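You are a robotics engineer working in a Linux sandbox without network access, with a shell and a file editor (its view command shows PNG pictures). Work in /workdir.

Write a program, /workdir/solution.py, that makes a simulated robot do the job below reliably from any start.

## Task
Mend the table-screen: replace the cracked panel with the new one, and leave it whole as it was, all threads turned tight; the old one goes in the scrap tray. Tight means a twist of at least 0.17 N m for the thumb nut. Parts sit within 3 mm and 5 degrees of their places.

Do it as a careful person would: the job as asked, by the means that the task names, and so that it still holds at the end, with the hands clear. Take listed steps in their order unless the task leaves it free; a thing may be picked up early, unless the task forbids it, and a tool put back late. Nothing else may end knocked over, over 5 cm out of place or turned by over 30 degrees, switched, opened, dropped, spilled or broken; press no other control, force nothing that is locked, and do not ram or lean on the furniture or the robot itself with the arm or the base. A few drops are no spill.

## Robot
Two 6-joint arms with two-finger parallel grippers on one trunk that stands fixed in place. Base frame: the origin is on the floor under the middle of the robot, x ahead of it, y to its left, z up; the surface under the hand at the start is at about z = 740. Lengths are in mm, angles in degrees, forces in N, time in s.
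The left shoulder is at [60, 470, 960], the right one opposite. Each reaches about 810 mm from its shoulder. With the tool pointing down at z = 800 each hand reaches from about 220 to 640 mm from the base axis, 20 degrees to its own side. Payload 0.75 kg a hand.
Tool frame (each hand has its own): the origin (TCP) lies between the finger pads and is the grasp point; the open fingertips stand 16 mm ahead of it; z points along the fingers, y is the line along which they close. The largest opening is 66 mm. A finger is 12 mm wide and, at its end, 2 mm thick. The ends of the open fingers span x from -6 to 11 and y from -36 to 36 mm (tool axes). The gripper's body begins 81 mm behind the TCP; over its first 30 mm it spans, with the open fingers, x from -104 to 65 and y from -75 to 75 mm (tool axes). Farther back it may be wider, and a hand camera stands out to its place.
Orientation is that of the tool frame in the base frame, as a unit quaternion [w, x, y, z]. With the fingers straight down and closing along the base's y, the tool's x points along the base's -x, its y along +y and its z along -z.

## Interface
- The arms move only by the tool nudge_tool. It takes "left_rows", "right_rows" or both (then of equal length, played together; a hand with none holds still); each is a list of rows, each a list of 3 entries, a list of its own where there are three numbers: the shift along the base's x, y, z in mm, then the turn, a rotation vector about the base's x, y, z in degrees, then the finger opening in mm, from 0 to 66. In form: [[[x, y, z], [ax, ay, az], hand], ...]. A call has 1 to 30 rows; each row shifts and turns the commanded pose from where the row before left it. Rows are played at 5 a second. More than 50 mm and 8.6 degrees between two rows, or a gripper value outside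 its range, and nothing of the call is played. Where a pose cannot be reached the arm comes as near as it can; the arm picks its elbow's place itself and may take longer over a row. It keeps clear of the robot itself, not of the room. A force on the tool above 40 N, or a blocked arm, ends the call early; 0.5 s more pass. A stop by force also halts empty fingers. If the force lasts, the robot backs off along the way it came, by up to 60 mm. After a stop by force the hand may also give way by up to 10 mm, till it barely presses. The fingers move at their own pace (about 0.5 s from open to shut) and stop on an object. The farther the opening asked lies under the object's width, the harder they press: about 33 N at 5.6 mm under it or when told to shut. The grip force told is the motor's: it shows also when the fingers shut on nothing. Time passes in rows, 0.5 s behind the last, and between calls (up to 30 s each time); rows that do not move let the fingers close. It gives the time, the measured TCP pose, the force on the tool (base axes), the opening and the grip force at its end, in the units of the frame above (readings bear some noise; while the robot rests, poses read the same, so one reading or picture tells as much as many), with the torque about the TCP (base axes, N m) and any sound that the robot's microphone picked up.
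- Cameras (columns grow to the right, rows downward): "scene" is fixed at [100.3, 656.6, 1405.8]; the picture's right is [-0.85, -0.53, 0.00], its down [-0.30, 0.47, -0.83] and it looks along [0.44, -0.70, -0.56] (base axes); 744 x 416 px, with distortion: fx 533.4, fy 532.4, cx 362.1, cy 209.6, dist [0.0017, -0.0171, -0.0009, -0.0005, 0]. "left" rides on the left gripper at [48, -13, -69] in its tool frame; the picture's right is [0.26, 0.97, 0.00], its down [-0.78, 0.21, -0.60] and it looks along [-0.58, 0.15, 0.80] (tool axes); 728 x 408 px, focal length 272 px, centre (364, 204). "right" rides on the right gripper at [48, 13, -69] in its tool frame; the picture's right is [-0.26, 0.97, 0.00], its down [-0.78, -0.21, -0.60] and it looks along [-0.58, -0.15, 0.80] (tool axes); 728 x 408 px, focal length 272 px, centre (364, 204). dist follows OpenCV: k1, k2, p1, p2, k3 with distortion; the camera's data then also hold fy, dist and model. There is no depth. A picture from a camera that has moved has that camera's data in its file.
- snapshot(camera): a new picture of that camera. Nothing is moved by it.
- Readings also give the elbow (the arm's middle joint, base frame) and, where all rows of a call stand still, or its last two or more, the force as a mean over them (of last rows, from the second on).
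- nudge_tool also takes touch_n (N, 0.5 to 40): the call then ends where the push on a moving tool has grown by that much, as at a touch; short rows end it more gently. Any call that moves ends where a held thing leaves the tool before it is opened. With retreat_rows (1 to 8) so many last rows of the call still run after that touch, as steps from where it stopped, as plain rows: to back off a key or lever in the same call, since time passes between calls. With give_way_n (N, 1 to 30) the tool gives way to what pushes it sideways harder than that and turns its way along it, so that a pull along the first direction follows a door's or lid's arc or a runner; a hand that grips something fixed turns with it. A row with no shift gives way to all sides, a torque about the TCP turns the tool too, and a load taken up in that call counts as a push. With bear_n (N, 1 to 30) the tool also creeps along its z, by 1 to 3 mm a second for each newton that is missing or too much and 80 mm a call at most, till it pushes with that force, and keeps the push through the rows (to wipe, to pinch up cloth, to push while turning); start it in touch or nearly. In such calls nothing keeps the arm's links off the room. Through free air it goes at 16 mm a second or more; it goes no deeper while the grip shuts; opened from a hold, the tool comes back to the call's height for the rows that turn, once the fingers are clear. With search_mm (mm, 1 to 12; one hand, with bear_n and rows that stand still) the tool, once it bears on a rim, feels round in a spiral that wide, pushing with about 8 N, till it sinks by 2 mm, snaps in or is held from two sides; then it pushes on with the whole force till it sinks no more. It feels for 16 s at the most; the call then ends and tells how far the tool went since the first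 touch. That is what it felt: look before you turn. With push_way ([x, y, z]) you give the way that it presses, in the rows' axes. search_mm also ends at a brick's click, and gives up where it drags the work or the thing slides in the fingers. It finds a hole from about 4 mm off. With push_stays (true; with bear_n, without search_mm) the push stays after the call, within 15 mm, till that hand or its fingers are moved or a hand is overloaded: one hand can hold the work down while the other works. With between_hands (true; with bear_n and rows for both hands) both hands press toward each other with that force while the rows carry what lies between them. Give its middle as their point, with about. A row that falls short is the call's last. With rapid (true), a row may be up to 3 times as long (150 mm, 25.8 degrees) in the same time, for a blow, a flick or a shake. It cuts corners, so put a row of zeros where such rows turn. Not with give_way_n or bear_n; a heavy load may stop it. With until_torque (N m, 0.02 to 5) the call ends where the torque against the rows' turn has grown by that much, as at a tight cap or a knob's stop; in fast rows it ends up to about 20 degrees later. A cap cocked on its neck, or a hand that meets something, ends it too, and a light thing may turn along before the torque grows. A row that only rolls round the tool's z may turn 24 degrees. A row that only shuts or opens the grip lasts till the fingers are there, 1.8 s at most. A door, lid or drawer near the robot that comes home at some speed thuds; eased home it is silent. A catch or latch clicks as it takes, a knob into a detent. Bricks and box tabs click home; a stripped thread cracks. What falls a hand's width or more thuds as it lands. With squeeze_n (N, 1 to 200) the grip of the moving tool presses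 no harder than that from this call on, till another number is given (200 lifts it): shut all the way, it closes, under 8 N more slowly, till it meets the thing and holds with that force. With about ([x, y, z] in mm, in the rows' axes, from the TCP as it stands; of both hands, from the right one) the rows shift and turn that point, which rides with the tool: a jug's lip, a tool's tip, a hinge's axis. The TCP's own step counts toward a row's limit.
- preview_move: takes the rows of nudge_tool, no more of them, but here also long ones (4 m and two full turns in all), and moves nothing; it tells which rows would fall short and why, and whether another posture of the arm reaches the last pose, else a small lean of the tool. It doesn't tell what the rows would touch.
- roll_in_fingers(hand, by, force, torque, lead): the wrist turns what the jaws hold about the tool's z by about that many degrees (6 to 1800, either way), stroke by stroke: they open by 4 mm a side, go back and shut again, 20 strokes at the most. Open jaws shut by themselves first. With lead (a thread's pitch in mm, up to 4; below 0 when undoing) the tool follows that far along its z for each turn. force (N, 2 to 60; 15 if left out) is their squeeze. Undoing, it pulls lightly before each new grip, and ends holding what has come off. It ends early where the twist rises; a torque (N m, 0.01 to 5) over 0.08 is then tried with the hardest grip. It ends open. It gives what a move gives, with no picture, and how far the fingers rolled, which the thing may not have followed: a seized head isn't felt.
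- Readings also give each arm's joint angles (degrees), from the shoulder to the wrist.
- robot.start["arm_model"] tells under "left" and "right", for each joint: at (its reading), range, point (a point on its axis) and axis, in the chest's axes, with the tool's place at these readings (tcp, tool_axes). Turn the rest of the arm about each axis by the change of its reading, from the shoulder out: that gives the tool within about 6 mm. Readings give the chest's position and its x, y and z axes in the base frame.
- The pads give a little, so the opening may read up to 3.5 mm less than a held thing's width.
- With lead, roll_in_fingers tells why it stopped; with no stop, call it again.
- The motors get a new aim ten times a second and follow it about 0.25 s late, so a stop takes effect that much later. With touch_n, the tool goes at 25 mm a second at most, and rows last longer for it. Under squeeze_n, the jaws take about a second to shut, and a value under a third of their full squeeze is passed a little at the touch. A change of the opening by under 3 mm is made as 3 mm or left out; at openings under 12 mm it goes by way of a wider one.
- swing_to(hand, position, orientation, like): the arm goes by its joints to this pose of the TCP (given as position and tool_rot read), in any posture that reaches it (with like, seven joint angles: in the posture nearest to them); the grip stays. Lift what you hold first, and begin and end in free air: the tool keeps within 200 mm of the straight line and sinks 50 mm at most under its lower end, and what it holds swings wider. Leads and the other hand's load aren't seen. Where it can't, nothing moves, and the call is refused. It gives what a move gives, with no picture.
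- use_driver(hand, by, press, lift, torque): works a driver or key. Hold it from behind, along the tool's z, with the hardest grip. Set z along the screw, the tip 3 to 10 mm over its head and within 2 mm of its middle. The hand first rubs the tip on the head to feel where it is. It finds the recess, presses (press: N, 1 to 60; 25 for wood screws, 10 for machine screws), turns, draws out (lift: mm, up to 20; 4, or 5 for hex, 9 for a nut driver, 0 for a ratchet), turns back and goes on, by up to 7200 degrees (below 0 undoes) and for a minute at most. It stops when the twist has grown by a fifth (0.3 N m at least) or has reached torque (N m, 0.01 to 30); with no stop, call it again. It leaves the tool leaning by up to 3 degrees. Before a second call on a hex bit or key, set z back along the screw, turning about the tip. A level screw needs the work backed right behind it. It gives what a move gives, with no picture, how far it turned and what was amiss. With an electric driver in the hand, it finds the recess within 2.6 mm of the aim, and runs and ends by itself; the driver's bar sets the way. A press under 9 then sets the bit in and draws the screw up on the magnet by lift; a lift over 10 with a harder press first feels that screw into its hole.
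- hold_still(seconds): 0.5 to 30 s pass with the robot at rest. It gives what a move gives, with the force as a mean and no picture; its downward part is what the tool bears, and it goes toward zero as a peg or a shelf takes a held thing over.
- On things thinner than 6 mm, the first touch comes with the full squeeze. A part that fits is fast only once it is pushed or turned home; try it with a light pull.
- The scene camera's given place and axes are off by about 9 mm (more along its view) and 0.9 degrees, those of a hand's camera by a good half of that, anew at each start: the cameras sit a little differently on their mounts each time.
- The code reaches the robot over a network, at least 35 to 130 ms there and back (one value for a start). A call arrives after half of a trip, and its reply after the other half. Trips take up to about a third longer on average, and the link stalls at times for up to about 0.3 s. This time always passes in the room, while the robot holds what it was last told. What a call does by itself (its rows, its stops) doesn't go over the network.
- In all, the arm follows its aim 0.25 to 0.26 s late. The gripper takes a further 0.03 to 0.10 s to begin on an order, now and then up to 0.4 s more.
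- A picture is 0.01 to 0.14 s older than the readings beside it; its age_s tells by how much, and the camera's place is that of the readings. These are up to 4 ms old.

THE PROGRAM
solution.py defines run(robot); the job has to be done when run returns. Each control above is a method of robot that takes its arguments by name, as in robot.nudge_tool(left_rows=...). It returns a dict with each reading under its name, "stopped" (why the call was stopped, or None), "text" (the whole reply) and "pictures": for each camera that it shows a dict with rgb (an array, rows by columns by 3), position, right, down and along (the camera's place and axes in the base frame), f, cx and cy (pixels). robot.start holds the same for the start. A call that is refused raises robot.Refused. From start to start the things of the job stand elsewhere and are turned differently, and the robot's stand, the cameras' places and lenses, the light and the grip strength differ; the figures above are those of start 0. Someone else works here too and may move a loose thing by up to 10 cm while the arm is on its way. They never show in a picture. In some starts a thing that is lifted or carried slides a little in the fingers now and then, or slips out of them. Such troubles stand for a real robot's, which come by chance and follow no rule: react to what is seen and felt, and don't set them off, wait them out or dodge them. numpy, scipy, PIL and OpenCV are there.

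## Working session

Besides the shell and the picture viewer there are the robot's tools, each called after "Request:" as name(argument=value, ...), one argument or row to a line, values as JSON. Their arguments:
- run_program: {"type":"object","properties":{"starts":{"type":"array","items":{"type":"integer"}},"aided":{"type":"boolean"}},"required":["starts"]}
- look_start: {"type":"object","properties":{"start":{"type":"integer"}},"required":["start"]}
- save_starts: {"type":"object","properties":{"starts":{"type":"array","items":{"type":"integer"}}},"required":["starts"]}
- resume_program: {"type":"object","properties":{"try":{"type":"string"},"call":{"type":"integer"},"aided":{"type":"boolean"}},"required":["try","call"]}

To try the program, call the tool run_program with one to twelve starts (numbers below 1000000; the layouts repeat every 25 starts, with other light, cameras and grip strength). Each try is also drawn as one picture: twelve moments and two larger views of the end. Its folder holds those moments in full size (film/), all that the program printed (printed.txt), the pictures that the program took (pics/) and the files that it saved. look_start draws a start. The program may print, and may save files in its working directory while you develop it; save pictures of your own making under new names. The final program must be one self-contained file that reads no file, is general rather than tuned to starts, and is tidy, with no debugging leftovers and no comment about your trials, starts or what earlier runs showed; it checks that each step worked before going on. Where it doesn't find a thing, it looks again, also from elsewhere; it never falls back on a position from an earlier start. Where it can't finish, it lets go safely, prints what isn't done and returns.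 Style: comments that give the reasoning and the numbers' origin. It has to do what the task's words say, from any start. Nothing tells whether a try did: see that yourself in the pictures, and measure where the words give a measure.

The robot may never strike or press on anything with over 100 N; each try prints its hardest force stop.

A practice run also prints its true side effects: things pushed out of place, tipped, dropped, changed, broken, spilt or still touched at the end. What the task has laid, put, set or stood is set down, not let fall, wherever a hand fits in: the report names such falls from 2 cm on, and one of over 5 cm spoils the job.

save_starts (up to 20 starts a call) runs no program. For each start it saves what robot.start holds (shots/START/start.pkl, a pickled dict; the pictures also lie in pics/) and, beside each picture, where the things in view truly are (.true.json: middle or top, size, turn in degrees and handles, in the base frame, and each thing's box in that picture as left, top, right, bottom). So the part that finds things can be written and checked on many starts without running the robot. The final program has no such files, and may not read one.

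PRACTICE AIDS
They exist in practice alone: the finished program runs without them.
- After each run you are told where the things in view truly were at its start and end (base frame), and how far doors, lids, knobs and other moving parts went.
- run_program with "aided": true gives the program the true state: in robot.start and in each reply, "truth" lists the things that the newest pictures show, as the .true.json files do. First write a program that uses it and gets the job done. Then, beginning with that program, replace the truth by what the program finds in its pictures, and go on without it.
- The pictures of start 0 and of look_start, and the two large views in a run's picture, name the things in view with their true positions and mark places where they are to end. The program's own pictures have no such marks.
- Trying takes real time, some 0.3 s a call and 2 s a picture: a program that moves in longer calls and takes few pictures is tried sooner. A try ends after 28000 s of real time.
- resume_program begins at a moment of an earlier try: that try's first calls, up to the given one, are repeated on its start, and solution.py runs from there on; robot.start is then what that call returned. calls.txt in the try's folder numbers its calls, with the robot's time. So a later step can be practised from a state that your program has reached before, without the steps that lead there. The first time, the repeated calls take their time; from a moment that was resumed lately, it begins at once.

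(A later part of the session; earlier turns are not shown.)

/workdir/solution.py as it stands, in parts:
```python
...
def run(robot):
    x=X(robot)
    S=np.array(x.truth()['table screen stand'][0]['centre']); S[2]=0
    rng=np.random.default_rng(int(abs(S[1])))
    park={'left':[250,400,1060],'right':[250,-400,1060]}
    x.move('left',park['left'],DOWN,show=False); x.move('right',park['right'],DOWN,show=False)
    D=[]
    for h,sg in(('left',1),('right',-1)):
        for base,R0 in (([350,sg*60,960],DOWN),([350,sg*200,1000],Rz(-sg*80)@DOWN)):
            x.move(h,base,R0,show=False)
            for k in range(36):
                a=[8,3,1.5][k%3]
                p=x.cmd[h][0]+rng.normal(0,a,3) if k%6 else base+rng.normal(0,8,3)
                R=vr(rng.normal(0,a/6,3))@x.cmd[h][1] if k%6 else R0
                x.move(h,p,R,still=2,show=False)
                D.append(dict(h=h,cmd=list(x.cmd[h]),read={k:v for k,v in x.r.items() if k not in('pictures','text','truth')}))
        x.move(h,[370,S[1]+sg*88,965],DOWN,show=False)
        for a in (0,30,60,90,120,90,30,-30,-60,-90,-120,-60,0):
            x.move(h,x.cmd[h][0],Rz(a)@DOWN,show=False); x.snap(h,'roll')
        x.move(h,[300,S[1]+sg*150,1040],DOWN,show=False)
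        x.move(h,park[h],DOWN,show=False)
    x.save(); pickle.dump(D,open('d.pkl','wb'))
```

View /workdir/dev/g.png

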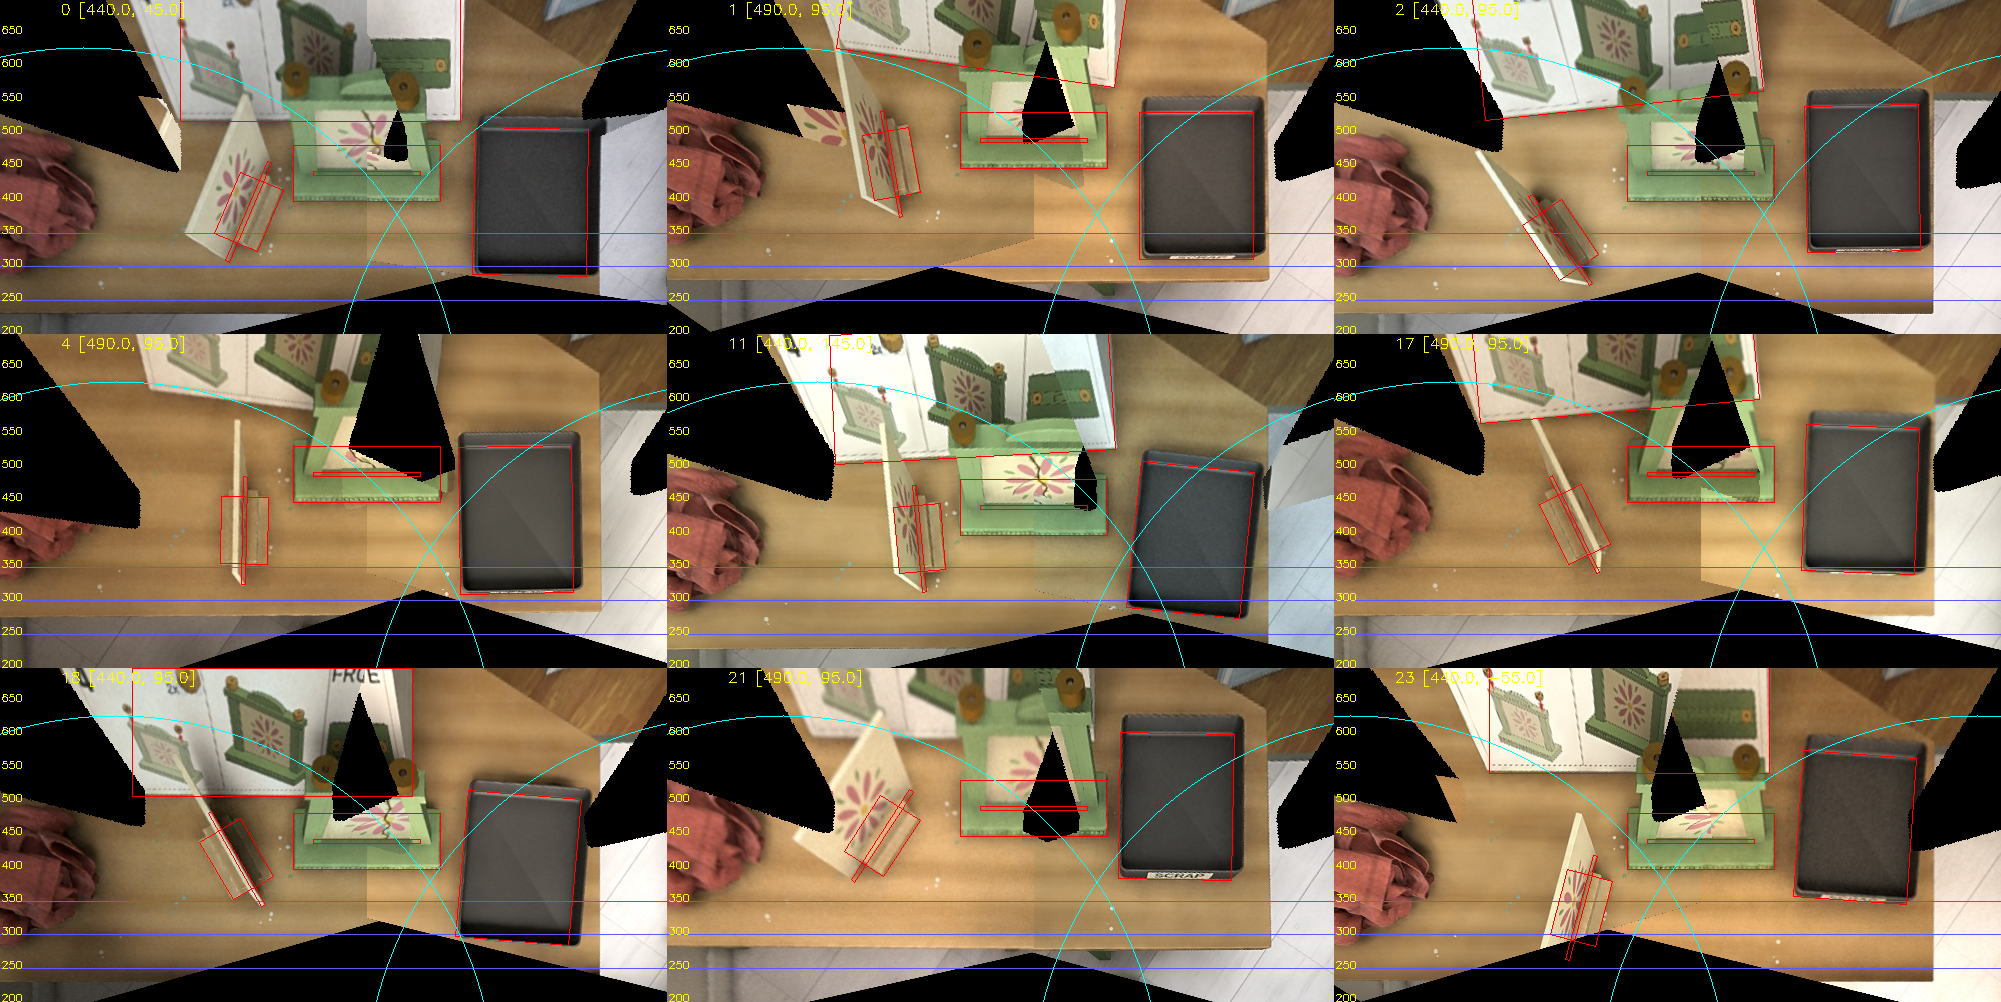

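```bash
mkdir -p /workdir/src; cd /workdir; cat > src/a_base.py <<'E'
import cv2
import numpy as np
from scipy.ndimage import map_coordinates
from scipy.spatial.transform import Rotation

# Lengths are in mm and angles in degrees. A pose is a 4 x 4 matrix. A twist is a small change
# of pose: three turns, then three shifts.
RAD = np.pi / 180
UP = np.array([0.0, 0.0, 1.0])
DOWN = np.diag([-1.0, 1.0, -1.0])  # fingers straight down, closing along the base's y
inv = np.linalg.inv
norm = np.linalg.norm


class Trouble(Exception):
    """A step that did not work; the text says what was seen or felt."""


def turn(vector):
    return Rotation.from_rotvec(vector, degrees=True).as_matrix()


def turn_of(matrix):
    return Rotation.from_matrix(matrix).as_rotvec(degrees=True)


def pose(place=(0, 0, 0), axes=None):
    out = np.eye(4)
    out[:3, 3] = place
    if axes is not None:
        out[:3, :3] = axes
    return out


def upright(x, y, z, yaw):
    return pose((x, y, z), turn(UP * yaw))


def yaw_of(frame):
    return np.degrees(np.arctan2(frame[1, 0], frame[0, 0]))


def tilt_of(frame):
    return np.degrees(np.arccos(min(1.0, abs(frame[2, 2]))))


def shifted(frame, by):
    return pose(by) @ frame


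def apply(frame, points):
    return np.asarray(points, float) @ frame[:3, :3].T + frame[:3, 3]


def between(start, end):
    """The twist from one pose to another, in base axes, about the poses' own origin."""
    return np.r_[turn_of(end[:3, :3] @ start[:3, :3].T), end[:3, 3] - start[:3, 3]]


def twisted(frame, twist):
    """The pose after a twist that is given in its own axes."""
    return frame @ pose(twist[3:], turn(twist[:3]))


def carry(frame):
    """The matrix that restates a twist in the frame's own axes as one of its parent frame."""
    out = np.zeros((6, 6))
    out[:3, :3] = out[3:, 3:] = frame[:3, :3]
    out[3:, :3] = np.cross(frame[:3, 3], frame[:3, :3].T).T * RAD
    return out


def wrap(angle, period=360.0):
    return (angle + period / 2) % period - period / 2


E
cat > src/b_shapes.py <<'E'
# ---------------------------------------------------------------------------------------------
# Shapes. Each thing is a few convex prisms, sized from close pictures of it.
# ---------------------------------------------------------------------------------------------
NOTHING, GREEN, CREAM, BRASS, BLACK, OTHER = range(6)

STUD_Y = 88.0       # the studs stand this far either side of the screen's middle
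BASE_TOP = 20.0     # heights above the table: the foot of the panel,
POST_TOP = 140.0    # the posts' ends, on which the rail lies,
RAIL_TOP = 152.0    # the rail's top, on which the nuts bear,
STUD_TOP = 165.0    # and the tips of the studs
NUT_HIGH = 15.0
PANEL_HALF, PANEL_HIGH = 80.5, 118.0
HOLDER_FLOOR = 8.0  # the new panel stands this high in its holder
TRAY_FLOOR, TRAY_RIM = 4.0, 30.0


class Prism:
    """A convex outline drawn out along one axis, with sample points on its edges and faces."""

    def __init__(self, outline, span, paint, axis=2, trust=1.0):
        outline = np.asarray(outline, float)
        following = np.roll(outline, -1, 0)
        if np.sum(outline[:, 0] * following[:, 1] - outline[:, 1] * following[:, 0]) < 0:
            outline = outline[::-1]
        n = len(outline)
        side = np.roll(outline, -1, 0) - outline
        outward = np.c_[side[:, 1], -side[:, 0]] / norm(side, axis=1)[:, None]
        low, high = sorted(span)
        self.corners = np.roll(np.r_[np.c_[outline, np.full(n, low)],
                                     np.c_[outline, np.full(n, high)]], axis + 1, 1)
        self.normals = np.roll(np.r_[np.c_[outward, np.zeros(n)], [[0, 0, -1], [0, 0, 1]]],
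                               axis + 1, 1)
        self.levels = np.r_[(outward * outline).sum(1), -low, high]
        self.paint, self.trust = paint, trust
        # An edge is two corners and the two faces that meet in it; it gets a point every 4 mm.
        i = np.arange(n)
        j = (i + 1) % n
        edges = np.r_[np.c_[i, j, i, np.full(n, n)], np.c_[i + n, j + n, i, np.full(n, n + 1)],
                      np.c_[j, j + n, i, j]]
        points, steps, faces = [], [], []
        for a, b, *pair in edges:
            along = self.corners[b] - self.corners[a]
            count = max(1, round(norm(along) / 4))
            points += [self.corners[a] + along * (k + 0.5) / count for k in range(count)]
            steps += [along / count] * count
            faces += [pair] * count
        self.points, self.steps, self.faces = np.array(points), np.array(steps), np.array(faces)

    def gap(self, points):
        """How far points (in the prism's frame) lie outside; never more than the true gap."""
        return (points @ self.normals.T - self.levels).max(-1)


def box(x, y, z, paint, trust=1.0):
    return Prism([(x[0], y[0]), (x[1], y[0]), (x[1], y[1]), (x[0], y[1])], z, paint, 2, trust)


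def disc(y, radius, z, paint, trust=1.0, sides=32):
    angle = np.arange(sides) * 2 * np.pi / sides
    return Prism(np.c_[radius * np.cos(angle), y + radius * np.sin(angle)], z, paint, 2, trust)


def stand_shape():
    # The base's edges are rounded and its long sides are beaded, so its outline counts less.
    parts = [box((-40.1, 40.1), (-108.9, 108.9), (3, 17), GREEN, 0.4),
             box((-37, 37), (-106, 106), (0, BASE_TOP), GREEN, 0),
             box((-42, 42), (-105, 105), (7, 13), OTHER, 0)]
    height = (BASE_TOP, POST_TOP)
    for side in (1, -1):
        cheek = (side * 73.3, side * 81.5)
        parts += [box((-10.7, 10.7), (side * 81.5, side * 97.7), height, GREEN),
                  box((-10.7, -3.6), cheek, height, GREEN), box((3.6, 10.7), cheek, height, GREEN),
                  disc(side * STUD_Y, 3, (POST_TOP, STUD_TOP), OTHER, 0, 8)]
    return parts


def rail_shape():
    angle = np.linspace(0, np.pi, 17)
    crest = np.c_[48 * np.cos(angle), 12 + 16.8 * np.sin(angle)]
    return [box((-11.8, 11.8), (-103.8, 103.8), (0.1, 11.9), GREEN),
            Prism(crest, (-5.2, 5.2), GREEN, 0, 0.4)]


def nut_shape():
    # The twelve-sided head, 25 mm over its corners, is taken as round; a collar lies under it.
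    return [disc(0, 12.2, (4.5, NUT_HIGH), BRASS), disc(0, 7.9, (0, 4.5), BRASS, 0.5, 16)]


def panel_shape():
    return [box((-3, 3), (-PANEL_HALF, PANEL_HALF), (0, PANEL_HIGH), CREAM)]


def holder_shape():
    """The slotted holder, in the frame of the panel that stands in it."""
    return [box((-35, 35), (-50, 50), (-HOLDER_FLOOR, 0), OTHER, 0),
            box((-14, 14), (-50, 50), (0, 30 - HOLDER_FLOOR), OTHER, 0)]


def tray_shape():
    """220 x 170 mm, long side along x, with rounded corners."""
    outline = [(sx * x, sy * y) for sx, sy, order in ((1, 1, 1), (-1, 1, -1), (-1, -1, 1), (1, -1, -1))
               for x, y in ((110, 74), (107, 82), (99, 85))[::order]]
    return [Prism(outline, (0, TRAY_RIM), BLACK)]


E
cat > src/c_camera.py <<'E'
# ---------------------------------------------------------------------------------------------
# Pictures
# ---------------------------------------------------------------------------------------------
# The three straight edges that a finger shows to its own hand's camera (outer, inner and tip),
# in tool axes for the finger on the +y side of a shut gripper. They were triangulated from
# pictures at several openings. Behind them: which side of each edge is the finger.
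FINGER_EDGES = np.array([[[8.56, 2.21, 15], [16.71, 19.36, -25]],
                         [[-1.15, -0.14, 15], [-23.32, 6.07, -45]],
                         [[7.5, -0.04, 15.34], [-1.0, -0.21, 14.96]]])
FINGER_SIDES = np.array([1, -1, -1])
FINGER_HULLS = [np.array([[8.6, 2.2, 15.3], [8.6, 0, 15.3], [-1.2, -0.2, 15.3], [-1.2, 2.2, 15.3],
                          [-27, 7, -55], [17.5, 21, -29], [17.5, 4.5, -29], [-27, 33, -55]]),
                np.array([[17.5, 21, -29], [17.5, 4.5, -29], [-27, 7, -55], [24, 6, -42],
                          [24, 27, -42], [24, 6, -58], [24, 45, -52], [-27, 45, -62],
                          [-27, 7, -75], [10, 7, -70]])]
TIP = 15.5  # the fingertips' way ahead of the TCP


def finger(points, side, opening):
    return (points + [0, opening / 2, 0]) * [1, side, 1]


def sample(image, pixels):
    return map_coordinates(image, [pixels[..., 1], pixels[..., 0]], order=1, mode="nearest")


def ramp(value, zero, one):
    return np.clip((value - zero) / (one - zero), 0, 1)


class Camera:
    """A hand's camera: its lens, and its mount (its pose in the tool frame)."""

    def __init__(self, picture, tool):
        axes = Rotation.from_matrix(np.c_[picture["right"], picture["down"], picture["along"]])
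        self.told = inv(tool) @ pose(picture["position"], axes.as_matrix())
        self.mount = self.told
        self.f = picture["f"]
        self.centre = np.array([picture["cx"], picture["cy"]]) - 0.5
        self.size = np.array(picture["rgb"].shape[1::-1])

    def pixel(self, points):
        return points[..., :2] / np.maximum(points[..., 2:], 1.0) * self.f + self.centre

    def ray(self, pixels):
        return np.c_[(pixels - self.centre) / self.f, np.ones(len(pixels))]

    def slope(self, points, normals):
        """How far a point's image moves along the normal for a twist in the camera's frame."""
        depth = points[:, 2:]
        pull = self.f / depth * np.c_[normals, -(normals * points[:, :2]).sum(1) / depth[:, 0]]
        return np.c_[np.cross(points, pull) * RAD, pull]

    def finger_mask(self, opening):
        mask = np.zeros(self.size[::-1], np.uint8)
        for side in (1, -1):
            for hull in FINGER_HULLS:
                points = apply(inv(self.mount), finger(hull, side, opening))
                points[:, 2] = np.maximum(points[:, 2], 6)
                cv2.fillConvexPoly(mask, cv2.convexHull(np.int32(self.pixel(points))), 1)
        return cv2.dilate(mask, cv2.getStructuringElement(cv2.MORPH_ELLIPSE, (9, 9)))

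    def _finger_points(self, mount, opening):
        """Points on the fingers' edges (camera frame), with the image normals that point out."""
        points, normals = [], []
        for side in (1, -1):
            for edge, inside, count in zip(FINGER_EDGES, FINGER_SIDES, (30, 30, 8)):
                a, b = apply(inv(mount), finger(edge, side, opening))
                along = self.pixel(b) - self.pixel(a)
                points.append(a + (b - a) * np.linspace(0.06, 0.9, count)[:, None])
                normals.append(np.tile(along[::-1] * [1, -1] * inside * side / norm(along), (count, 1)))
        return np.concatenate(points), np.concatenate(normals)

    def calibrate(self, shots):
        """Find the true mount from pictures (rgb, opening) of the hand's own open fingers."""
        greys = [(cv2.GaussianBlur(rgb.astype(np.float32).mean(2), (0, 0), 0.6), opening)
                 for rgb, opening in shots]
        # The mount is off by some 5 mm, most along the view: first try all shifts to 3 times that.
        across = np.arange(-11, 11.1, 1.0)
        shifts = np.stack(np.meshgrid(across, across, np.arange(-18, 18.1, 2)), -1).reshape(-1, 3)
        score = 0
        for grey, opening in greys:
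            points, normals = (part[::3] for part in self._finger_points(self.told, opening))
            dark = np.minimum(cv2.GaussianBlur(grey, (0, 0), 1), 110)
            at = self.pixel(points - shifts[:, None])
            score = score + (sample(dark, at + 3 * normals) - sample(dark, at - 3 * normals)).sum(1)
        off = np.r_[0, 0, 0, shifts[score.argmax()]]
        prior = np.diag(1 / np.array([0.35, 0.35, 0.35, 4, 4, 6]) ** 2)
        for reach in (6, 4, 3, 2, 2, 2):
            hessian, gradient, misses = prior.copy(), prior @ off, []
            for grey, opening in greys:
                points, normals = self._finger_points(twisted(self.told, off), opening)
                steps = np.arange(-reach - 2, reach + 2.1, 0.25)
                profile = sample(grey, self.pixel(points)[:, None] + steps[:, None] * normals[:, None])
                rise = np.gradient(profile, axis=1) * 4
                peak = rise[:, 8:-8].argmax(1) + 8
                rows, window = np.arange(len(points))[:, None], peak[:, None] + np.arange(-5, 6)
                top = rise[rows, window]
                weight = np.maximum(top - 0.4 * top[:, 5:6], 0) + 1e-9
                miss = (weight * steps[window]).sum(1) / weight.sum(1)
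                good = (top[:, 5] > 8) & (profile[rows[:, 0], peak - 8] < 95)
                slope = self.slope(points, normals)
                trust = good / (0.4 ** 2 + (2 * miss / reach) ** 2 * 0.64)
                hessian += slope.T @ (slope * trust[:, None])
                gradient += slope.T @ (trust * miss)
                misses.append(np.where(good, np.abs(miss), 9))
            off = off - np.linalg.solve(hessian, gradient)
        self.mount = twisted(self.told, off)
        return np.mean(np.concatenate(misses) < 0.6)


class Shot:
    """One picture, with how much each pixel looks like each paint (0 to 1)."""

    def __init__(self, camera, rgb, opening):
        self.camera = camera
        self.rgb = rgb.astype(np.float32)
        self.mask = camera.finger_mask(opening)
        soft = cv2.GaussianBlur(self.rgb, (0, 0), 0.8) + 6
        # The fingers are a neutral grey in every picture, so they give the camera's colour cast.
        grey = soft[(cv2.erode(self.mask, np.ones((25, 25), np.uint8)) > 0) & (soft.mean(2) < 95)]
        cast = np.median(grey, 0) if len(grey) else np.full(3, 48.0)
        # Measured as (log green/red, log green/blue) against that grey: green paint (0.19, 0.31),
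        # panel (0.0, 0.12), its petals (-0.4, -0.1), brass (-0.21, 0.71), table (-0.16, 0.32).
        a = np.log(soft[..., 1] / soft[..., 0] * cast[0] / cast[1])
        b = np.log(soft[..., 1] / soft[..., 2] * cast[2] / cast[1])
        light = soft[..., 1] / cast[1]
        self.a, self.b, self.light = a, b, light
        petal = ramp(a, -0.12, -0.2) * ramp(b, 0.02, -0.04) * ramp(light, 1.3, 1.8)
        cream = (ramp(a, -0.12, -0.05) * ramp(a, 0.15, 0.08) * ramp(b, 0.0, 0.07)
                 * ramp(light, 1.8, 2.4))
        self.wood = ramp(a, -0.04, -0.09) * ramp(a, -0.4, -0.32) * ramp(b, 0.12, 0.2) * ramp(b, 0.62, 0.52)
        self.paint = {GREEN: ramp(np.minimum(a, b), 0.06, 0.15),
                      CREAM: np.maximum(cream, petal),
                      BRASS: ramp(b, 0.42, 0.6) * ramp(a, 0.02, -0.06),
                      BLACK: ramp(np.hypot(a, b), 0.22, 0.12) * ramp(light, 2.6, 2.0)}

    def free(self, pixels, border=4):
        """Which pixels lie in the picture and aren't behind the hand's own fingers."""
        inside = ((pixels > border) & (pixels < self.camera.size - 1 - border)).all(-1)
        at = np.int32(np.where(inside[..., None], pixels + 0.5, 0))
        return inside & (self.mask[at[..., 1], at[..., 0]] == 0)

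    def find_edges(self, outline, reach):
        """For each outline point, the way (pixels, outward) to its paint's edge, and if found."""
        steps = np.arange(-reach - 2.5, reach + 2.6, 0.5)
        line = outline.pixels[:, None] + steps[:, None] * outline.normals[:, None]
        along = outline.normals[:, None, ::-1] * [-1, 1]
        colour = sum(np.stack([sample(self.rgb[..., c], line + k * along) for c in range(3)], -1)
                     for k in (-1, 0, 1)) / 3
        like = np.zeros(line.shape[:2])
        for paint in np.unique(outline.paint):
            these = outline.paint == paint
            like[these] = sample(self.paint[paint], line[these])
        # The paint says which edge is meant; the colour's half-way point says where it lies.
        drop = (like[:, :-10] + like[:, 2:-8] - like[:, 8:-2] - like[:, 10:]) / 2 * outline.sign[:, None]
        change = norm(colour[:, 2:] - colour[:, :-2], axis=2)[:, 4:-4]
        steps = steps[5:-5]
        best = (np.clip(drop, 0, 1) ** 2 * np.sqrt(change) * np.exp(-(steps / reach) ** 2 / 4)).argmax(1)
        rows = np.arange(len(best))
        window = colour[rows[:, None], best[:, None] + np.arange(11)]
        contrast = window[:, -2:].mean(1) - window[:, :2].mean(1)
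        rise = np.diff((window * contrast[:, None]).sum(2), axis=1)
        weight = np.maximum(rise - 0.35 * rise.max(1, keepdims=True), 0) + 1e-9
        way = steps[best] + (weight * (np.arange(10) - 4.5) / 2).sum(1) / weight.sum(1)
        return way, (drop[rows, best] > 0.35) & (norm(contrast, axis=1) > 12)


def first_hit(solids, rays):
    """Depth and index of the first solid (prism, pose in the camera's frame) on each ray."""
    depth, index = np.full(len(rays), np.inf), np.full(len(rays), -1)
    for k, (prism, frame) in enumerate(solids):
        normals = prism.normals @ frame[:3, :3].T
        facing = rays @ normals.T
        facing[np.abs(facing) < 1e-9] = 1e-9
        cut = (prism.levels + normals @ frame[:3, 3]) / facing
        enter = np.where(facing < 0, cut, 0).max(1)
        hit = (enter > 0) & (enter < np.where(facing > 0, cut, np.inf).min(1)) & (enter < depth)
        depth[hit], index[hit] = enter[hit], k
    return depth, index


class Outline:
    """The points of some solids' outlines at which a change of paint ought to be seen."""

    def __init__(self, shot, solids, wanted):
        camera, rows = shot.camera, [np.zeros((0, 7))]
        for k in wanted:
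            prism, frame = solids[k]
            front = prism.levels + prism.normals @ frame[:3, :3].T @ frame[:3, 3] < 0
            rim = front[prism.faces[:, 0]] != front[prism.faces[:, 1]]
            points, steps = apply(frame, prism.points[rim]), prism.steps[rim] @ frame[:3, :3].T
            plane = np.cross(points, steps)
            plane *= -np.sign(plane @ apply(frame, prism.corners.mean(0)))[:, None]
            length = norm(camera.pixel(points + steps) - camera.pixel(points), axis=1)
            rows.append(np.c_[points, plane[:, :2] / (norm(plane[:, :2], axis=1)[:, None] + 1e-9),
                              prism.trust * np.minimum(1, length / 5), np.full(len(points), k)])
        rows = np.concatenate(rows)
        rows = rows[(rows[:, 2] > 20) & (rows[:, 5] > 0.03) & shot.free(camera.pixel(rows[:, :3]))]
        pixels, normals, solid = camera.pixel(rows[:, :3]), rows[:, 3:5], rows[:, 6].astype(int)
        paints = np.array([prism.paint for prism, _ in solids] + [NOTHING])
        (_, inner), (_, edge), (beyond, outer), (_, farther) = (
            first_hit(solids, camera.ray(pixels + way * normals)) for way in (-3, -0.3, 0.5, 3))
        own, other = paints[solid], paints[outer]
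        keep = ((edge == solid) & (paints[inner] == own) & (other != own) & (other != OTHER)
                & (paints[farther] == other) & (beyond > rows[:, 2] - 2.5))
        self.points, self.pixels, self.normals = rows[keep, :3], pixels[keep], normals[keep]
        self.weight, self.solid = rows[keep, 5], solid[keep]
        # Green is the surest paint, so an edge against green is sought as the start of green.
        self.paint = np.where(other == GREEN, GREEN, own)[keep]
        self.sign = np.where(other == GREEN, -1, 1)[keep]


E
cat > src/d_arm.py <<'E'
# ---------------------------------------------------------------------------------------------
# Arms
# ---------------------------------------------------------------------------------------------
JOINTS = [0, 1, 3, 4, 5, 6]  # of the seven that are read; the third is fixed
# From shoulder to wrist is 606 mm with the elbow straight. The last 13 mm take 24 degrees of
# the elbow, where the arm is no longer to be steered finely.
REACH = 593.0


class Arm:
    """One arm. Joint readings are off by constant offsets, which the Scene learns from pictures.

    Each joint also stops short of its aim by its friction, up to a degree (8 mm at the hand).
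    The arm keeps track of its aim and of that lag both ways, and aims beyond by just as much.
    """

    def __init__(self, robot, name):
        start = robot.start
        model = start["arm_model"][name]
        chest = pose(start["chest position"], np.array(start["chest axes"]).T)
        self.robot, self.name = robot, name
        self.side = 1 if name == "left" else -1
        self.axes = np.array(model["axis"])[JOINTS] @ chest[:3, :3].T
        self.axes /= norm(self.axes, axis=1)[:, None]
        self.pivots = apply(chest, np.array(model["point"])[JOINTS])
        self.at = np.array(model["at"])[JOINTS]
        self.limits = np.array(model["range"])[JOINTS]
        self.rest = chest @ pose(model["tcp"], Rotation.from_matrix(np.array(model["tool_axes"]).T).as_matrix())
        self.shoulder = self.pivots[1]
        self.hand_length = norm(self.rest[:3, 3] - self.pivots[4])
        self.offsets = np.zeros(6)
        self.slack = np.eye(4)  # what the offsets leave unexplained at this posture
        self.travel = 0.0       # joint travel since the last picture
        self.read(start)
        self.camera = Camera(start["pictures"][name], self.forward(self.q)[0])
        self.opening = 66.0
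        self.lag = np.zeros((2, 6))  # learnt part of the lag, for joints going down and going up
        self.way = np.zeros(6, int)
        self.aim = self.q.copy()

    # -- geometry --

    def forward(self, q):
        """The tool's pose at these joint angles, and its twist for a degree of each joint."""
        frame, axes, pivots = np.eye(4), [], []
        for axis, pivot, spin in zip(self.axes, self.pivots, turn(self.axes * (q - self.at)[:, None])):
            axes.append(frame[:3, :3] @ axis)
            pivots.append(frame[:3, :3] @ pivot + frame[:3, 3])
            frame = frame @ pose(pivot - spin @ pivot, spin)
        tool = frame @ self.rest
        return tool, np.r_[np.array(axes).T, np.cross(axes, tool[:3, 3] - np.array(pivots)).T * RAD]

    def stretch(self, tool):
        return norm(tool[:3, 3] - self.hand_length * tool[:3, 2] - self.shoulder)

    def solve(self, tool, seed):
        """The joint angles nearest to the seed that give this pose, or None."""
        if self.stretch(tool) > REACH + 10:
            return None
        q = np.array(seed, float)
        scale = np.array([4, 4, 4, 1, 1, 1.0])
        for _ in range(60):
            now, slopes = self.forward(q)
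            miss = between(now, tool) * scale
            if norm(miss) < 0.01:
                return q
            slopes = slopes * scale[:, None]
            step = np.linalg.solve(slopes.T @ slopes + 0.01 * np.eye(6), slopes.T @ miss)
            q += step * min(1, 15 / np.abs(step).max())
        return None

    def posture(self, tool, seed=None):
        """Joint readings that put the tool truly there, clear of the joints' limits, or None."""
        q = self.solve(tool @ inv(self.slack), (self.q if seed is None else seed) + self.offsets)
        if q is None:
            return None
        q -= self.offsets
        if abs(q[5]) > 180:
            q[5] = wrap(q[5])
        inside = (q > self.limits[:, 0] + 2).all() and (q < self.limits[:, 1] - 2).all()
        return q if inside else None

    def tool_at(self, q):
        return self.forward(q + self.offsets)[0] @ self.slack

    def world(self):
        return self.tool_at(self.q)

    def read(self, reply):
        def get(key):
            return np.array(reply[self.name + "_" + key], float)
        # Angles are told to 0.1 degree, the place to 0.1 mm: together they are finer than either.
        told = pose(get("position"), Rotation.from_quat(np.roll(get("tool_rot"), -1)).as_matrix())
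        q = get("joint angles")[JOINTS]
        tool, slopes = self.forward(q)
        weight = np.array([0.25, 0.25, 0.25, 0.1, 0.1, 0.1])
        q += np.linalg.solve(slopes.T @ (slopes * weight[:, None]) + np.eye(6),
                             slopes.T @ (weight * between(tool, told)))
        if hasattr(self, "q"):
            self.travel += norm((q - self.q) * [1, 1, 1, 1, 1, 0.3])
        self.q = q
        self.width, self.squeeze = float(get("grip_width")), float(get("grasp_force"))
        self.twist = float(get("torque") @ told[:3, 2])

    # -- motion --

    def lags(self, q):
        """Aim minus reading for joints that are going down (row 0) and going up (row 1)."""
        tool = self.forward(q)[0]
        lever = norm((tool[:3, 3] - 0.6 * self.hand_length * tool[:3, 2] - self.shoulder)[:2]) / 530
        half = np.array([0.17, 0.95 * lever, 0.6, 0.22, 0.3, 0.25])
        middle = np.array([0, -0.3, -0.6, 0, 0, 0])
        return np.array([middle - half, middle + half]) + self.lag

    def rows_for(self, aims, openings):
        rows, last = [], self.forward(self.aim)[0]
        for aim, opening in zip(aims, openings):
            tool = self.forward(aim)[0]
            step = between(last, tool)
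            rows.append([step[3:].tolist(), step[:3].tolist(), float(opening)])
            last = tool
        return rows

    def send(self, aims, openings=None, **options):
        """Play joint aims, one a row. Returns why the robot stopped early, or None."""
        if openings is None:
            openings = [self.opening] * len(aims)
        for k in range(0, len(aims), 30):
            rows = self.rows_for(aims[k:k + 30], openings[k:k + 30])
            reply = self.robot.nudge_tool(**{self.name + "_rows": rows}, **options)
            self.read(reply)
            self.reply = reply
            self.aim, self.opening = np.array(aims[k:k + 30][-1]), openings[k:k + 30][-1]
            if reply["stopped"]:
                return reply["stopped"]
        return None

    def swing(self, tool):
        """Go by swing_to, which also makes the robot's aim known again."""
        q = self.posture(tool)
        told = self.forward(q)[0]
        quaternion = np.roll(Rotation.from_matrix(told[:3, :3]).as_quat(), 1)
        self.reply = self.robot.swing_to(hand=self.name, position=told[:3, 3].tolist(), orientation=quaternion.tolist(),
                                         like=np.insert(q, 2, 0).tolist())
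        self.read(self.reply)
        self.aim = q

    def follow(self, path, opening=None, learn=True):
        """Go through these joint readings, one a row."""
        before, turned_at = self.q.copy(), self.q.copy()
        aim, way, aims = self.aim.copy(), self.way.copy(), []
        live = np.zeros(6, bool)
        steps = np.diff([before] + list(path), axis=0)
        # A joint that has under 0.03 degrees to go (0.3 mm at the hand) is left alone.
        going = np.abs(np.array(path) - before).max(0) > 0.03
        last = before
        for k, q in enumerate(path):
            ahead = steps[k:k + 2].sum(0) if k + 1 < len(path) else steps[k]
            new = np.where(going & (np.abs(ahead) > 0.01), ahead > 0, way).astype(int)
            turned_at = np.where(new != way, last, turned_at)
            way, live = new, going
            lag = self.lags(q)[way, range(6)]
            if k == 0:
                # The first row only takes up the friction.
                aims.append(np.where(live, before + lag, aim))
            aims.append(np.where(live, q + lag, aim))
            last = q
        aims.append(aims[-1])
        # Rows may be 50 mm and 8.6 degrees long.
        fine, last = [], self.aim
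        for aim in aims:
            step = between(self.forward(last)[0], self.forward(aim)[0])
            count = int(max(norm(step[:3]) / 8.3, norm(step[3:]) / 48)) + 1
            fine += [last + (aim - last) * (k + 1) / count for k in range(count)]
            last = aim
        stopped = self.send(fine, None if opening is None else [opening] * len(fine))
        if stopped:
            raise Trouble(f"the {self.name} arm was stopped: {stopped}")
        self.way = way
        self.note = (way, live, self.aim - self.q, path[-1] - turned_at)
        if learn:
            short = np.clip(path[-1] - self.q, -0.6, 0.6) * live
            self.lag[way, range(6)] += 0.8 * short
            self.lag[1 - way, range(6)] += 0.0 * short

    @staticmethod
    def paced(count):
        """Fractions of the way for so many full rows, with a gentle start and end."""
        pace = np.array([1.0] if count <= 1 else [0.5] + [1.0] * (count - 1) + [0.5, 0.2])
        return np.cumsum(pace) / pace.sum()

    def line_path(self, goal, speed=100.0, spin=30.0, start=None):
        start = self.q if start is None else start
        here = self.tool_at(start)
        step = between(here, goal)
        count = int(np.ceil(5 * max(norm(step[3:]) / speed, norm(step[:3]) / spin)))
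        path, q = [], start
        for part in self.paced(count):
            q = self.posture(pose(here[:3, 3] + part * step[3:], turn(part * step[:3]) @ here[:3, :3]), q)
            if q is None:
                raise Trouble(f"the {self.name} arm can't reach {np.round(goal[:3, 3])}")
            path.append(q)
        return path

    def line(self, goal, speed=100.0, opening=None, learn=True):
        """Move the tool in a straight line (speed in mm/s)."""
        self.follow(self.line_path(goal, speed), opening, learn)

    def go(self, goal, opening=None, speed=200.0):
        """Move by the joints, which keeps them inside their limits."""
        q = self.posture(goal)
        if q is None:
            raise Trouble(f"the {self.name} arm can't reach {np.round(goal[:3, 3])}")
        step = between(self.world(), goal)
        count = int(np.ceil(max(5 * norm(step[3:]) / speed, max(norm(step[:3]), np.abs(q - self.q).max()) / 7.5)))
        self.follow([self.q + (q - self.q) * part for part in self.paced(count)], opening)

    def settle(self, goal, within=0.6, tries=4):
        """Correct till the tool is at the goal. Returns how far off it stays."""
        for k in range(tries + 1):
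            miss = between(self.world(), goal)
            off = max(norm(miss[3:]), 1.5 * norm(miss[:3]))
            if off < within or k == tries:
                return off
            self.line(goal, 30)

    def grip(self, opening, force=None, rows=3):
        options = {} if force is None else {"squeeze_n": force}
        self.send([self.aim] * rows, [opening] * rows, **options)

    def roll(self, by, step=23.0, **options):
        """Turn the last joint alone, so that friction holds the rest of the arm where it is."""
        count = int(np.ceil(abs(by) / step))
        start = self.aim.copy()
        stopped = self.send([start + [0, 0, 0, 0, 0, by * (k + 1) / count] for k in range(count)], **options)
        self.way[5] = by > 0
        return stopped


E
cat > src/e_scene.py <<'E'
# ---------------------------------------------------------------------------------------------
# What is where: one Kalman filter over both arms' errors and the poses of all things
# ---------------------------------------------------------------------------------------------
# How far the joints' readings are off (the wrist's most), and what a constant offset leaves
# unexplained at the tool from one posture to the next. Both were measured with the cameras.
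OFFSET_DOUBT = [1.5, 1.2, 1.5, 3.5, 3.0, 3.5]
SLACK_DOUBT = [0.3, 0.3, 0.25, 0.9, 0.9, 0.9]


def on_table(shift, yaw):
    """Doubt about a thing that stands upright on the table."""
    return [0.1, 0.1, yaw, shift, shift, 0.3]


class Thing:
    """A rigid thing. Its pose is kept in the frame of what bears it: table, hand or stand."""

    def __init__(self, name, shape):
        self.name, self.shape = name, shape
        self.parent, self.pose = None, None

    def world(self):
        return self.pose if self.parent is None else self.parent.world() @ self.pose

    def rides_on(self, other):
        return self is other or (isinstance(self.parent, Thing) and self.parent.rides_on(other))


class Scene:
    def __init__(self, robot, arms, things):
        self.robot, self.arms, self.things = robot, arms, things
        self.slot = {arm: 12 * k for k, arm in enumerate(arms)}
        self.slot.update({thing: 12 * len(arms) + 6 * k for k, thing in enumerate(things)})
        self.cov = np.diag(np.square((OFFSET_DOUBT + SLACK_DOUBT) * len(arms) + [1.0] * 6 * len(things)))
        self.random = np.random.default_rng(0)

    def put(self, thing, parent, where, doubt):
        """Start a thing's pose anew, in its parent's frame."""
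        block = slice(self.slot[thing], self.slot[thing] + 6)
        self.cov[block], self.cov[:, block] = 0, 0
        thing.parent, thing.pose = parent, where
        self.loosen(thing, doubt)

    def hand_over(self, thing, parent, doubt):
        where = thing.world()
        self.put(thing, parent, where if parent is None else inv(parent.world()) @ where, doubt)

    def loosen(self, thing, doubt):
        """A thing may have moved by about so much, in its own axes."""
        block = slice(self.slot[thing], self.slot[thing] + 6)
        self.cov[block, block] += np.diag(np.square(doubt))

    def age(self):
        """The farther an arm has moved, the less its last picture says about its slack."""
        for arm in self.arms:
            kept = np.exp(-arm.travel / 40)
            block = slice(self.slot[arm] + 6, self.slot[arm] + 12)
            self.cov[block] *= kept
            self.cov[:, block] *= kept
            self.cov[block, block] += (1 - kept ** 2) * np.diag(np.square(SLACK_DOUBT))
            arm.slack = twisted(np.eye(4), kept * between(np.eye(4), arm.slack))
            arm.travel = 0.0

    def sway(self, frame):
        """The twist (base frame) of an arm's tool or a thing for each entry of the state."""
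        if frame is None:
            return np.zeros((6, len(self.cov)))
        at, where = self.slot[frame], frame.world()
        if isinstance(frame, Thing):
            out = self.sway(frame.parent)
            out[:, at:at + 6] = carry(where)
        else:
            out = self.sway(None)
            tool, slopes = frame.forward(frame.q + frame.offsets)
            out[:, at:at + 6] = carry(pose(tool[:3, 3])) @ slopes
            out[:, at + 6:at + 12] = carry(where)
        return out

    def state(self):
        return ([(arm.offsets, arm.slack) for arm in self.arms], [thing.pose for thing in self.things])

    def set_state(self, state, change):
        for arm, (offsets, slack) in zip(self.arms, state[0]):
            at = self.slot[arm]
            arm.offsets, arm.slack = offsets + change[at:at + 6], twisted(slack, change[at + 6:at + 12])
        for thing, where in zip(self.things, state[1]):
            at = self.slot[thing]
            thing.pose = None if where is None else twisted(where, change[at:at + 6])

    def shoot(self, arm):
        picture = self.robot.snapshot(camera=arm.name)["pictures"][arm.name]
        return Shot(arm.camera, picture["rgb"], arm.width)

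    def outline(self, arm, shot, things):
        """The outline of these things in the picture, and for each of its points the thing."""
        eye = inv(arm.world() @ arm.camera.mount)
        owners, solids = [], []
        for thing in self.things:
            if thing.pose is not None:
                frame = eye @ thing.world()
                owners += [thing] * len(thing.shape)
                solids += [(prism, frame) for prism in thing.shape]
        wanted = [k for k, thing in enumerate(owners) if thing in things and solids[k][0].trust]
        for other in self.arms:
            if other is not arm:
                solids += [(prism, eye @ other.world()) for prism in gripper_shape(other.width)]
        outline = Outline(shot, solids, wanted)
        return outline, np.array([things.index(owners[k]) for k in outline.solid], int)

    def relative(self, arm, thing):
        """The thing's twist as the arm's camera sees it, for each entry of the state."""
        return carry(inv(arm.world() @ arm.camera.mount)) @ (self.sway(thing) - self.sway(arm))

    def seek(self, arm, shot, thing, things):
        """The change of state that lays a thing's outline best on its paint, within the doubt."""
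        outline, _ = self.outline(arm, shot, [other for other in things if other.rides_on(thing)])
        if len(outline.points) < 5:
            return np.zeros(len(self.cov))
        pick = np.linspace(0, len(outline.points) - 1, min(120, len(outline.points))).astype(int)
        points, normals, paints = outline.points[pick], outline.normals[pick], outline.paint[pick]
        weight = (outline.sign * outline.weight)[pick] / outline.weight[pick].sum()
        middle = pose(points.mean(0))
        view = carry(inv(middle)) @ self.relative(arm, thing)
        doubt = view @ self.cov @ view.T + 1e-6 * np.eye(6)
        slope = arm.camera.slope(points, normals) @ carry(middle)
        best, spread = np.zeros(6), 1.5 * doubt
        for _ in range(6):
            # Candidates are drawn closer and closer round the best, on less and less blur.
            blur = np.sqrt(np.mean(((slope @ spread) * slope).sum(1)))
            if blur < 1.2:
                break
            twists = self.random.multivariate_normal(best, spread, 2500)
            moved = np.einsum("kij,nj->kni", turn(twists[:, :3]), points - middle[:3, 3])
            pixels = arm.camera.pixel(moved + middle[:3, 3] + twists[:, None, 3:])
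            score = -0.004 * ((twists @ inv(doubt)) * twists).sum(1)
            width = np.clip(blur / 6, 1.0, 4.0)
            for paint in np.unique(paints):
                soft, these = cv2.GaussianBlur(shot.paint[paint], (0, 0), width), paints == paint
                at, way = pixels[:, these], (1.5 + width) * normals[these]
                score += (sample(soft, at - way) - sample(soft, at + way)) * shot.free(at, 0) @ weight[these]
            top = twists[np.argsort(-score)[:25]]
            best, spread = top[:3].mean(0), 0.7 * np.cov(top.T) + 0.05 * spread
        return self.cov @ view.T @ np.linalg.solve(doubt, best)

    def fit(self, arm, shot, things, keep=True):
        """Fit the things' outlines to a picture. Returns for each the share of it that was found.

        The first of the things has to be borne out by the picture, or nothing is changed.
        """
        self.age()
        start, change = self.state(), np.zeros(len(self.cov))
        for thing in things:
            if not any(thing is not other and thing.rides_on(other) for other in things):
                change += self.seek(arm, shot, thing, things)
                self.set_state(start, change)
        known = inv(self.cov)
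        for reach in (6, 4, 2.5, 2, 2):
            outline, owner = self.outline(arm, shot, things)
            if not len(owner):
                break
            way, found = shot.find_edges(outline, reach)
            slope = arm.camera.slope(outline.points, outline.normals)
            rows = np.zeros((len(way), len(change)))
            for k, thing in enumerate(things):
                rows[owner == k] = slope[owner == k] @ self.relative(arm, thing)
            step = np.zeros(len(change))
            for _ in range(3):
                # Edges are found to 0.2 px, but errors of the shapes are common to many points,
                # so each counts as 0.7 px; and points far off the fit count less and less.
                miss = way - rows @ step
                trust = found * outline.weight / 0.7 ** 2 / (1 + (3 * miss / reach) ** 2)
                gained = rows.T @ (rows * trust[:, None])
                step = np.linalg.solve(known + gained, rows.T @ (trust * way) - known @ change)
            change += step
            self.set_state(start, change)
        shares = {thing: 0.0 for thing in things}
        self.seen = {thing: 0.0 for thing in things}
        if len(owner):
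            borne = found & (np.abs(way - rows @ step) < 1.2)
            for k, thing in enumerate(things):
                self.seen[thing] = outline.weight[owner == k].sum()
                # Less than about 25 px of outline says too little to call a thing found.
                shares[thing] = outline.weight[borne & (owner == k)].sum() / max(self.seen[thing], 5)
        self.surprise = np.sqrt(change @ known @ change)
        if keep and shares[things[0]] > 0.5:
            self.cov = inv(known + gained)
            self.cov = (self.cov + self.cov.T) / 2
        else:
            self.set_state(start, 0 * change)
        return shares

    def look(self, arm, *things):
        self.shot = self.shoot(arm)
        return self.fit(arm, self.shot, list(things))


def gripper_shape(opening):
    """The fingers and the body of a gripper, in its tool frame."""
    half = opening / 2
    fingers = [Prism([(side * half, 17), (side * (half + 4), 17), (side * (half + 24), -30),
                      (side * (half + 24), -81), (side * half, -81)], (-8, 18), OTHER, 0, 0)
               for side in (1, -1)]
    return fingers + [box((-104, 65), (-75, 75), (-200, -81), OTHER, 0)]


E
cat > dev/build.sh <<'E'
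#!/bin/bash
# dev build: library + harness + experiment
cd /workdir; cat src/*.py dev/harness.py $1 > solution.py; python3 -m py_compile solution.py
E
chmod +x dev/build.sh
cat > dev/harness.py <<'E'
# ---- development harness ----
import pickle, time, os, sys
np.set_printoptions(precision=2,suppress=True,linewidth=220)
class Rec:
    def __init__(s,robot,n=0): s.r=robot; s.start=robot.start; s.Refused=robot.Refused; s.n=n; s.time=robot.start.get('time',0); s.truth=robot.start.get('truth')
    def __getattr__(s,name):
        if name.startswith('_') or name=='r': raise AttributeError(name)
        def call(**k):
            s.n+=1; r=getattr(s.r,name)(**k); s.time=r.get('time',s.time); s.last=r
            if r.get('truth'): s.truth=r['truth']
            CALLS.append((s.n,name,{a:b for a,b in k.items()},{a:b for a,b in r.items() if a not in('pictures','text','truth')},[l for l in r['text'].split('\n') if not l.startswith(('left','right','time:','chest'))]))
            return r
        return call
    def __getstate__(s): return dict(n=s.n,time=s.time)
    def __setstate__(s,d): s.__dict__.update(d)
CALLS=[]; LAGS=[]; DEV={}
def log(*a): print(f"[{DEV['rec'].n} {DEV['rec'].time:.0f}s]",*a)
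def short(M): return f"({M[0,3]:.1f},{M[1,3]:.1f},{M[2,3]:.1f}|{' '.join('%.1f'%v for v in turn_of(M[:3,:3]))})"
def truth(name):
    t=DEV['rec'].truth or []; t=t if isinstance(t,list) else t['things']
    return [(x['centre'],x.get('yaw'),x.get('tilt')) for x in t if x['name']==name and 'centre' in x]
def overlay(scene,arm,shot,things,text=''):
    im=np.uint8(shot.rgb).copy(); o,own=scene.outline(arm,shot,things)
    if len(own):
        way,found=shot.find_edges(o,2)
        for p,w,f in zip(o.pixels,way,found): cv2.circle(im,tuple(np.int32(p*16)),14,(0,0,255) if f and abs(w)<1.2 else (255,0,0),-1,cv2.LINE_AA,4)
    cv2.putText(im,text,(4,400),0,.42,(255,255,0),1,cv2.LINE_AA); return im
_fit=Scene.fit
def fit_logged(self,arm,shot,things,*a,**k):
    n=DEV['rec'].n; DEV['k']=DEV.get('k',0)+1; tag=f"{n:04d}_{DEV['k']%100:02d}{arm.name[0]}"
    if DEV.get('dump',True):
        keep=self.__dict__.pop('shot',None)
        pickle.dump((self,self.arms.index(arm),[self.things.index(t) for t in things],cv2.imencode('.png',np.uint8(shot.rgb))[1]),open(f'L{tag}.pkl','wb'))
        self.shot=keep
    t=time.process_time(); sh=_fit(self,arm,shot,things,*a,**k)
    txt=' '.join(f"{t.name}:{v:.2f}/{self.seen[t]:.0f}" for t,v in sh.items())
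    if DEV.get('verbose',True): log('  fit',arm.name[0],txt,f's{self.surprise:.1f}',*[f'{t.name}{short(t.pose)}' for t in things[:DEV.get('nshow',2)]])
    cv2.imwrite(f'L{tag}.jpg',overlay(self,arm,shot,things,tag+' '+txt)[...,::-1],[1,88]); return sh
Scene.fit=fit_logged
_follow=Arm.follow
def follow_logged(self,path,*a,**k):
    lag=self.lags(path[-1])-self.lag; q0=self.q.copy()
    _follow(self,path,*a,**k)
    LAGS.append((DEV['rec'].n,self.name,q0,self.q.copy(),path[-1],self.aim.copy(),self.way.copy(),len(path),lag,self.lag.copy(),self.squeeze))
    if DEV.get('moves'): log('  move',self.name[0],len(path),'miss',between(self.tool_at(path[-1]),self.world()),'e',self.aim-self.q)
Arm.follow=follow_logged
def finish(): pickle.dump((CALLS,LAGS),open('calls.pkl','wb'))
def checkpoint(obj,name):
    sc=getattr(obj,'scene',obj); keep=sc.__dict__.pop('shot',None)
    pickle.dump(obj,open(f'ck_{name}.pkl','wb')); sc.shot=keep; log('CHECKPOINT',name)
def restore(robot,path):
    class U(pickle.Unpickler):
        def find_class(s,m,n): return globals()[n] if n in globals() and not m.startswith(('numpy','scipy','builtins')) else super().find_class(m,n)
    obj=U(open(path,'rb')).load(); rec=getattr(obj,'scene',obj).robot
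    if robot is not None: rec.r=robot; rec.start=robot.start; rec.Refused=robot.Refused; rec.truth=robot.start.get('truth')
    DEV['rec']=rec; return obj
E
cat > dev/e1.py <<'E'
def run(robot):
    try: exp(robot)
    finally: finish()
def exp(robot):
    robot=DEV['rec']=Rec(robot); DEV['moves']=1
    L,R=Arm(robot,'left'),Arm(robot,'right')
    stand,rail,nl,nr,old=Thing('stand',stand_shape()),Thing('rail',rail_shape()),Thing('nutL',nut_shape()),Thing('nutR',nut_shape()),Thing('old',panel_shape())
    sc=Scene(robot,[L,R],[stand,rail,nl,nr,old]); c=truth('table screen stand')[0][0]
    sc.put(stand,None,upright(c[0],c[1],740,0),on_table(5,2))
    sc.put(rail,stand,pose((0,0,POST_TOP)),[.1,.1,.2,.4,.4,.1]); sc.put(old,stand,pose((0,0,BASE_TOP)),[.1,.2,.2,.3,.3,.3])
    sc.put(nl,stand,pose((0,88,RAIL_TOP)),[.1]*6); sc.put(nr,stand,pose((0,-88,RAIL_TOP)),[.1]*6)
    for a in(L,R):
        log(a.name,'cal',a.camera.calibrate([(robot.start['pictures'][a.name]['rgb'],a.width)]),between(a.camera.told,a.camera.mount))
        sc.fit(a,Shot(a.camera,robot.start['pictures'][a.name]['rgb'],a.width),[stand,rail,nl,nr,old])
    q0=R.q.copy(); R.swing(pose((250,-330,1060),DOWN)); log('swing',R.aim-R.q,R.q-q0,R.reply['stopped'])
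    q0=L.q.copy(); L.swing(pose((300,c[1]+140,1020),DOWN)); log('swing',L.aim-L.q,L.q-q0)
    print(robot.preview_move(left_rows=[[[900,0,0],[0,0,0],66]])['text'])
    ALL=(stand,rail,nl,nr,old)
    sc.look(L,*ALL)
    L.go(pose((360,c[1]+40,960),turn([0,-20,0])@turn([0,0,-30])@DOWN)); sc.look(L,*ALL)
    goal=lambda z,yaw=0:stand.world()@pose((0,88,RAIL_TOP+z),turn([0,0,yaw])@DOWN)
    L.go(goal(55),40); sc.look(L,*ALL); log('offs',L.offsets)
    L.line(goal(36),50); log('settle',L.settle(goal(36))); sc.look(L,*ALL)
    L.line(goal(TIP+4),30); log('settle',L.settle(goal(TIP+4))); sc.look(L,*ALL); log('settle',L.settle(goal(TIP+4)))
    checkpoint(sc,'atnut')
    L.grip(34); L.roll(-160-L.aim[5]); log(short(inv(goal(TIP+4))@L.world()),L.q)
    for k in range(4):
        L.grip(0,200); log('shut',L.width,L.squeeze,L.twist,between(goal(TIP+4),L.world())[3:])
        if k==0:
            for j in range(5): L.roll(3); log('  ',L.aim[5]-L.q[5],L.twist)
        L.roll(165-L.aim[5]); log('turned',L.width,L.squeeze,L.twist,between(goal(TIP+4),L.world())[3:])
        L.grip(34); L.roll(50-L.aim[5]); sc.loosen(stand,on_table(2,2)); sc.loosen(nl,[0,0,0,0,0,1]); sc.look(L,*ALL); log('nut z',nl.pose[2,3],truth('thumb nut'),between(goal(TIP+4),L.world())[3:])
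        L.roll(-160-L.aim[5])
E
dev/build.sh dev/e1.py
```

```text
(no output)
```

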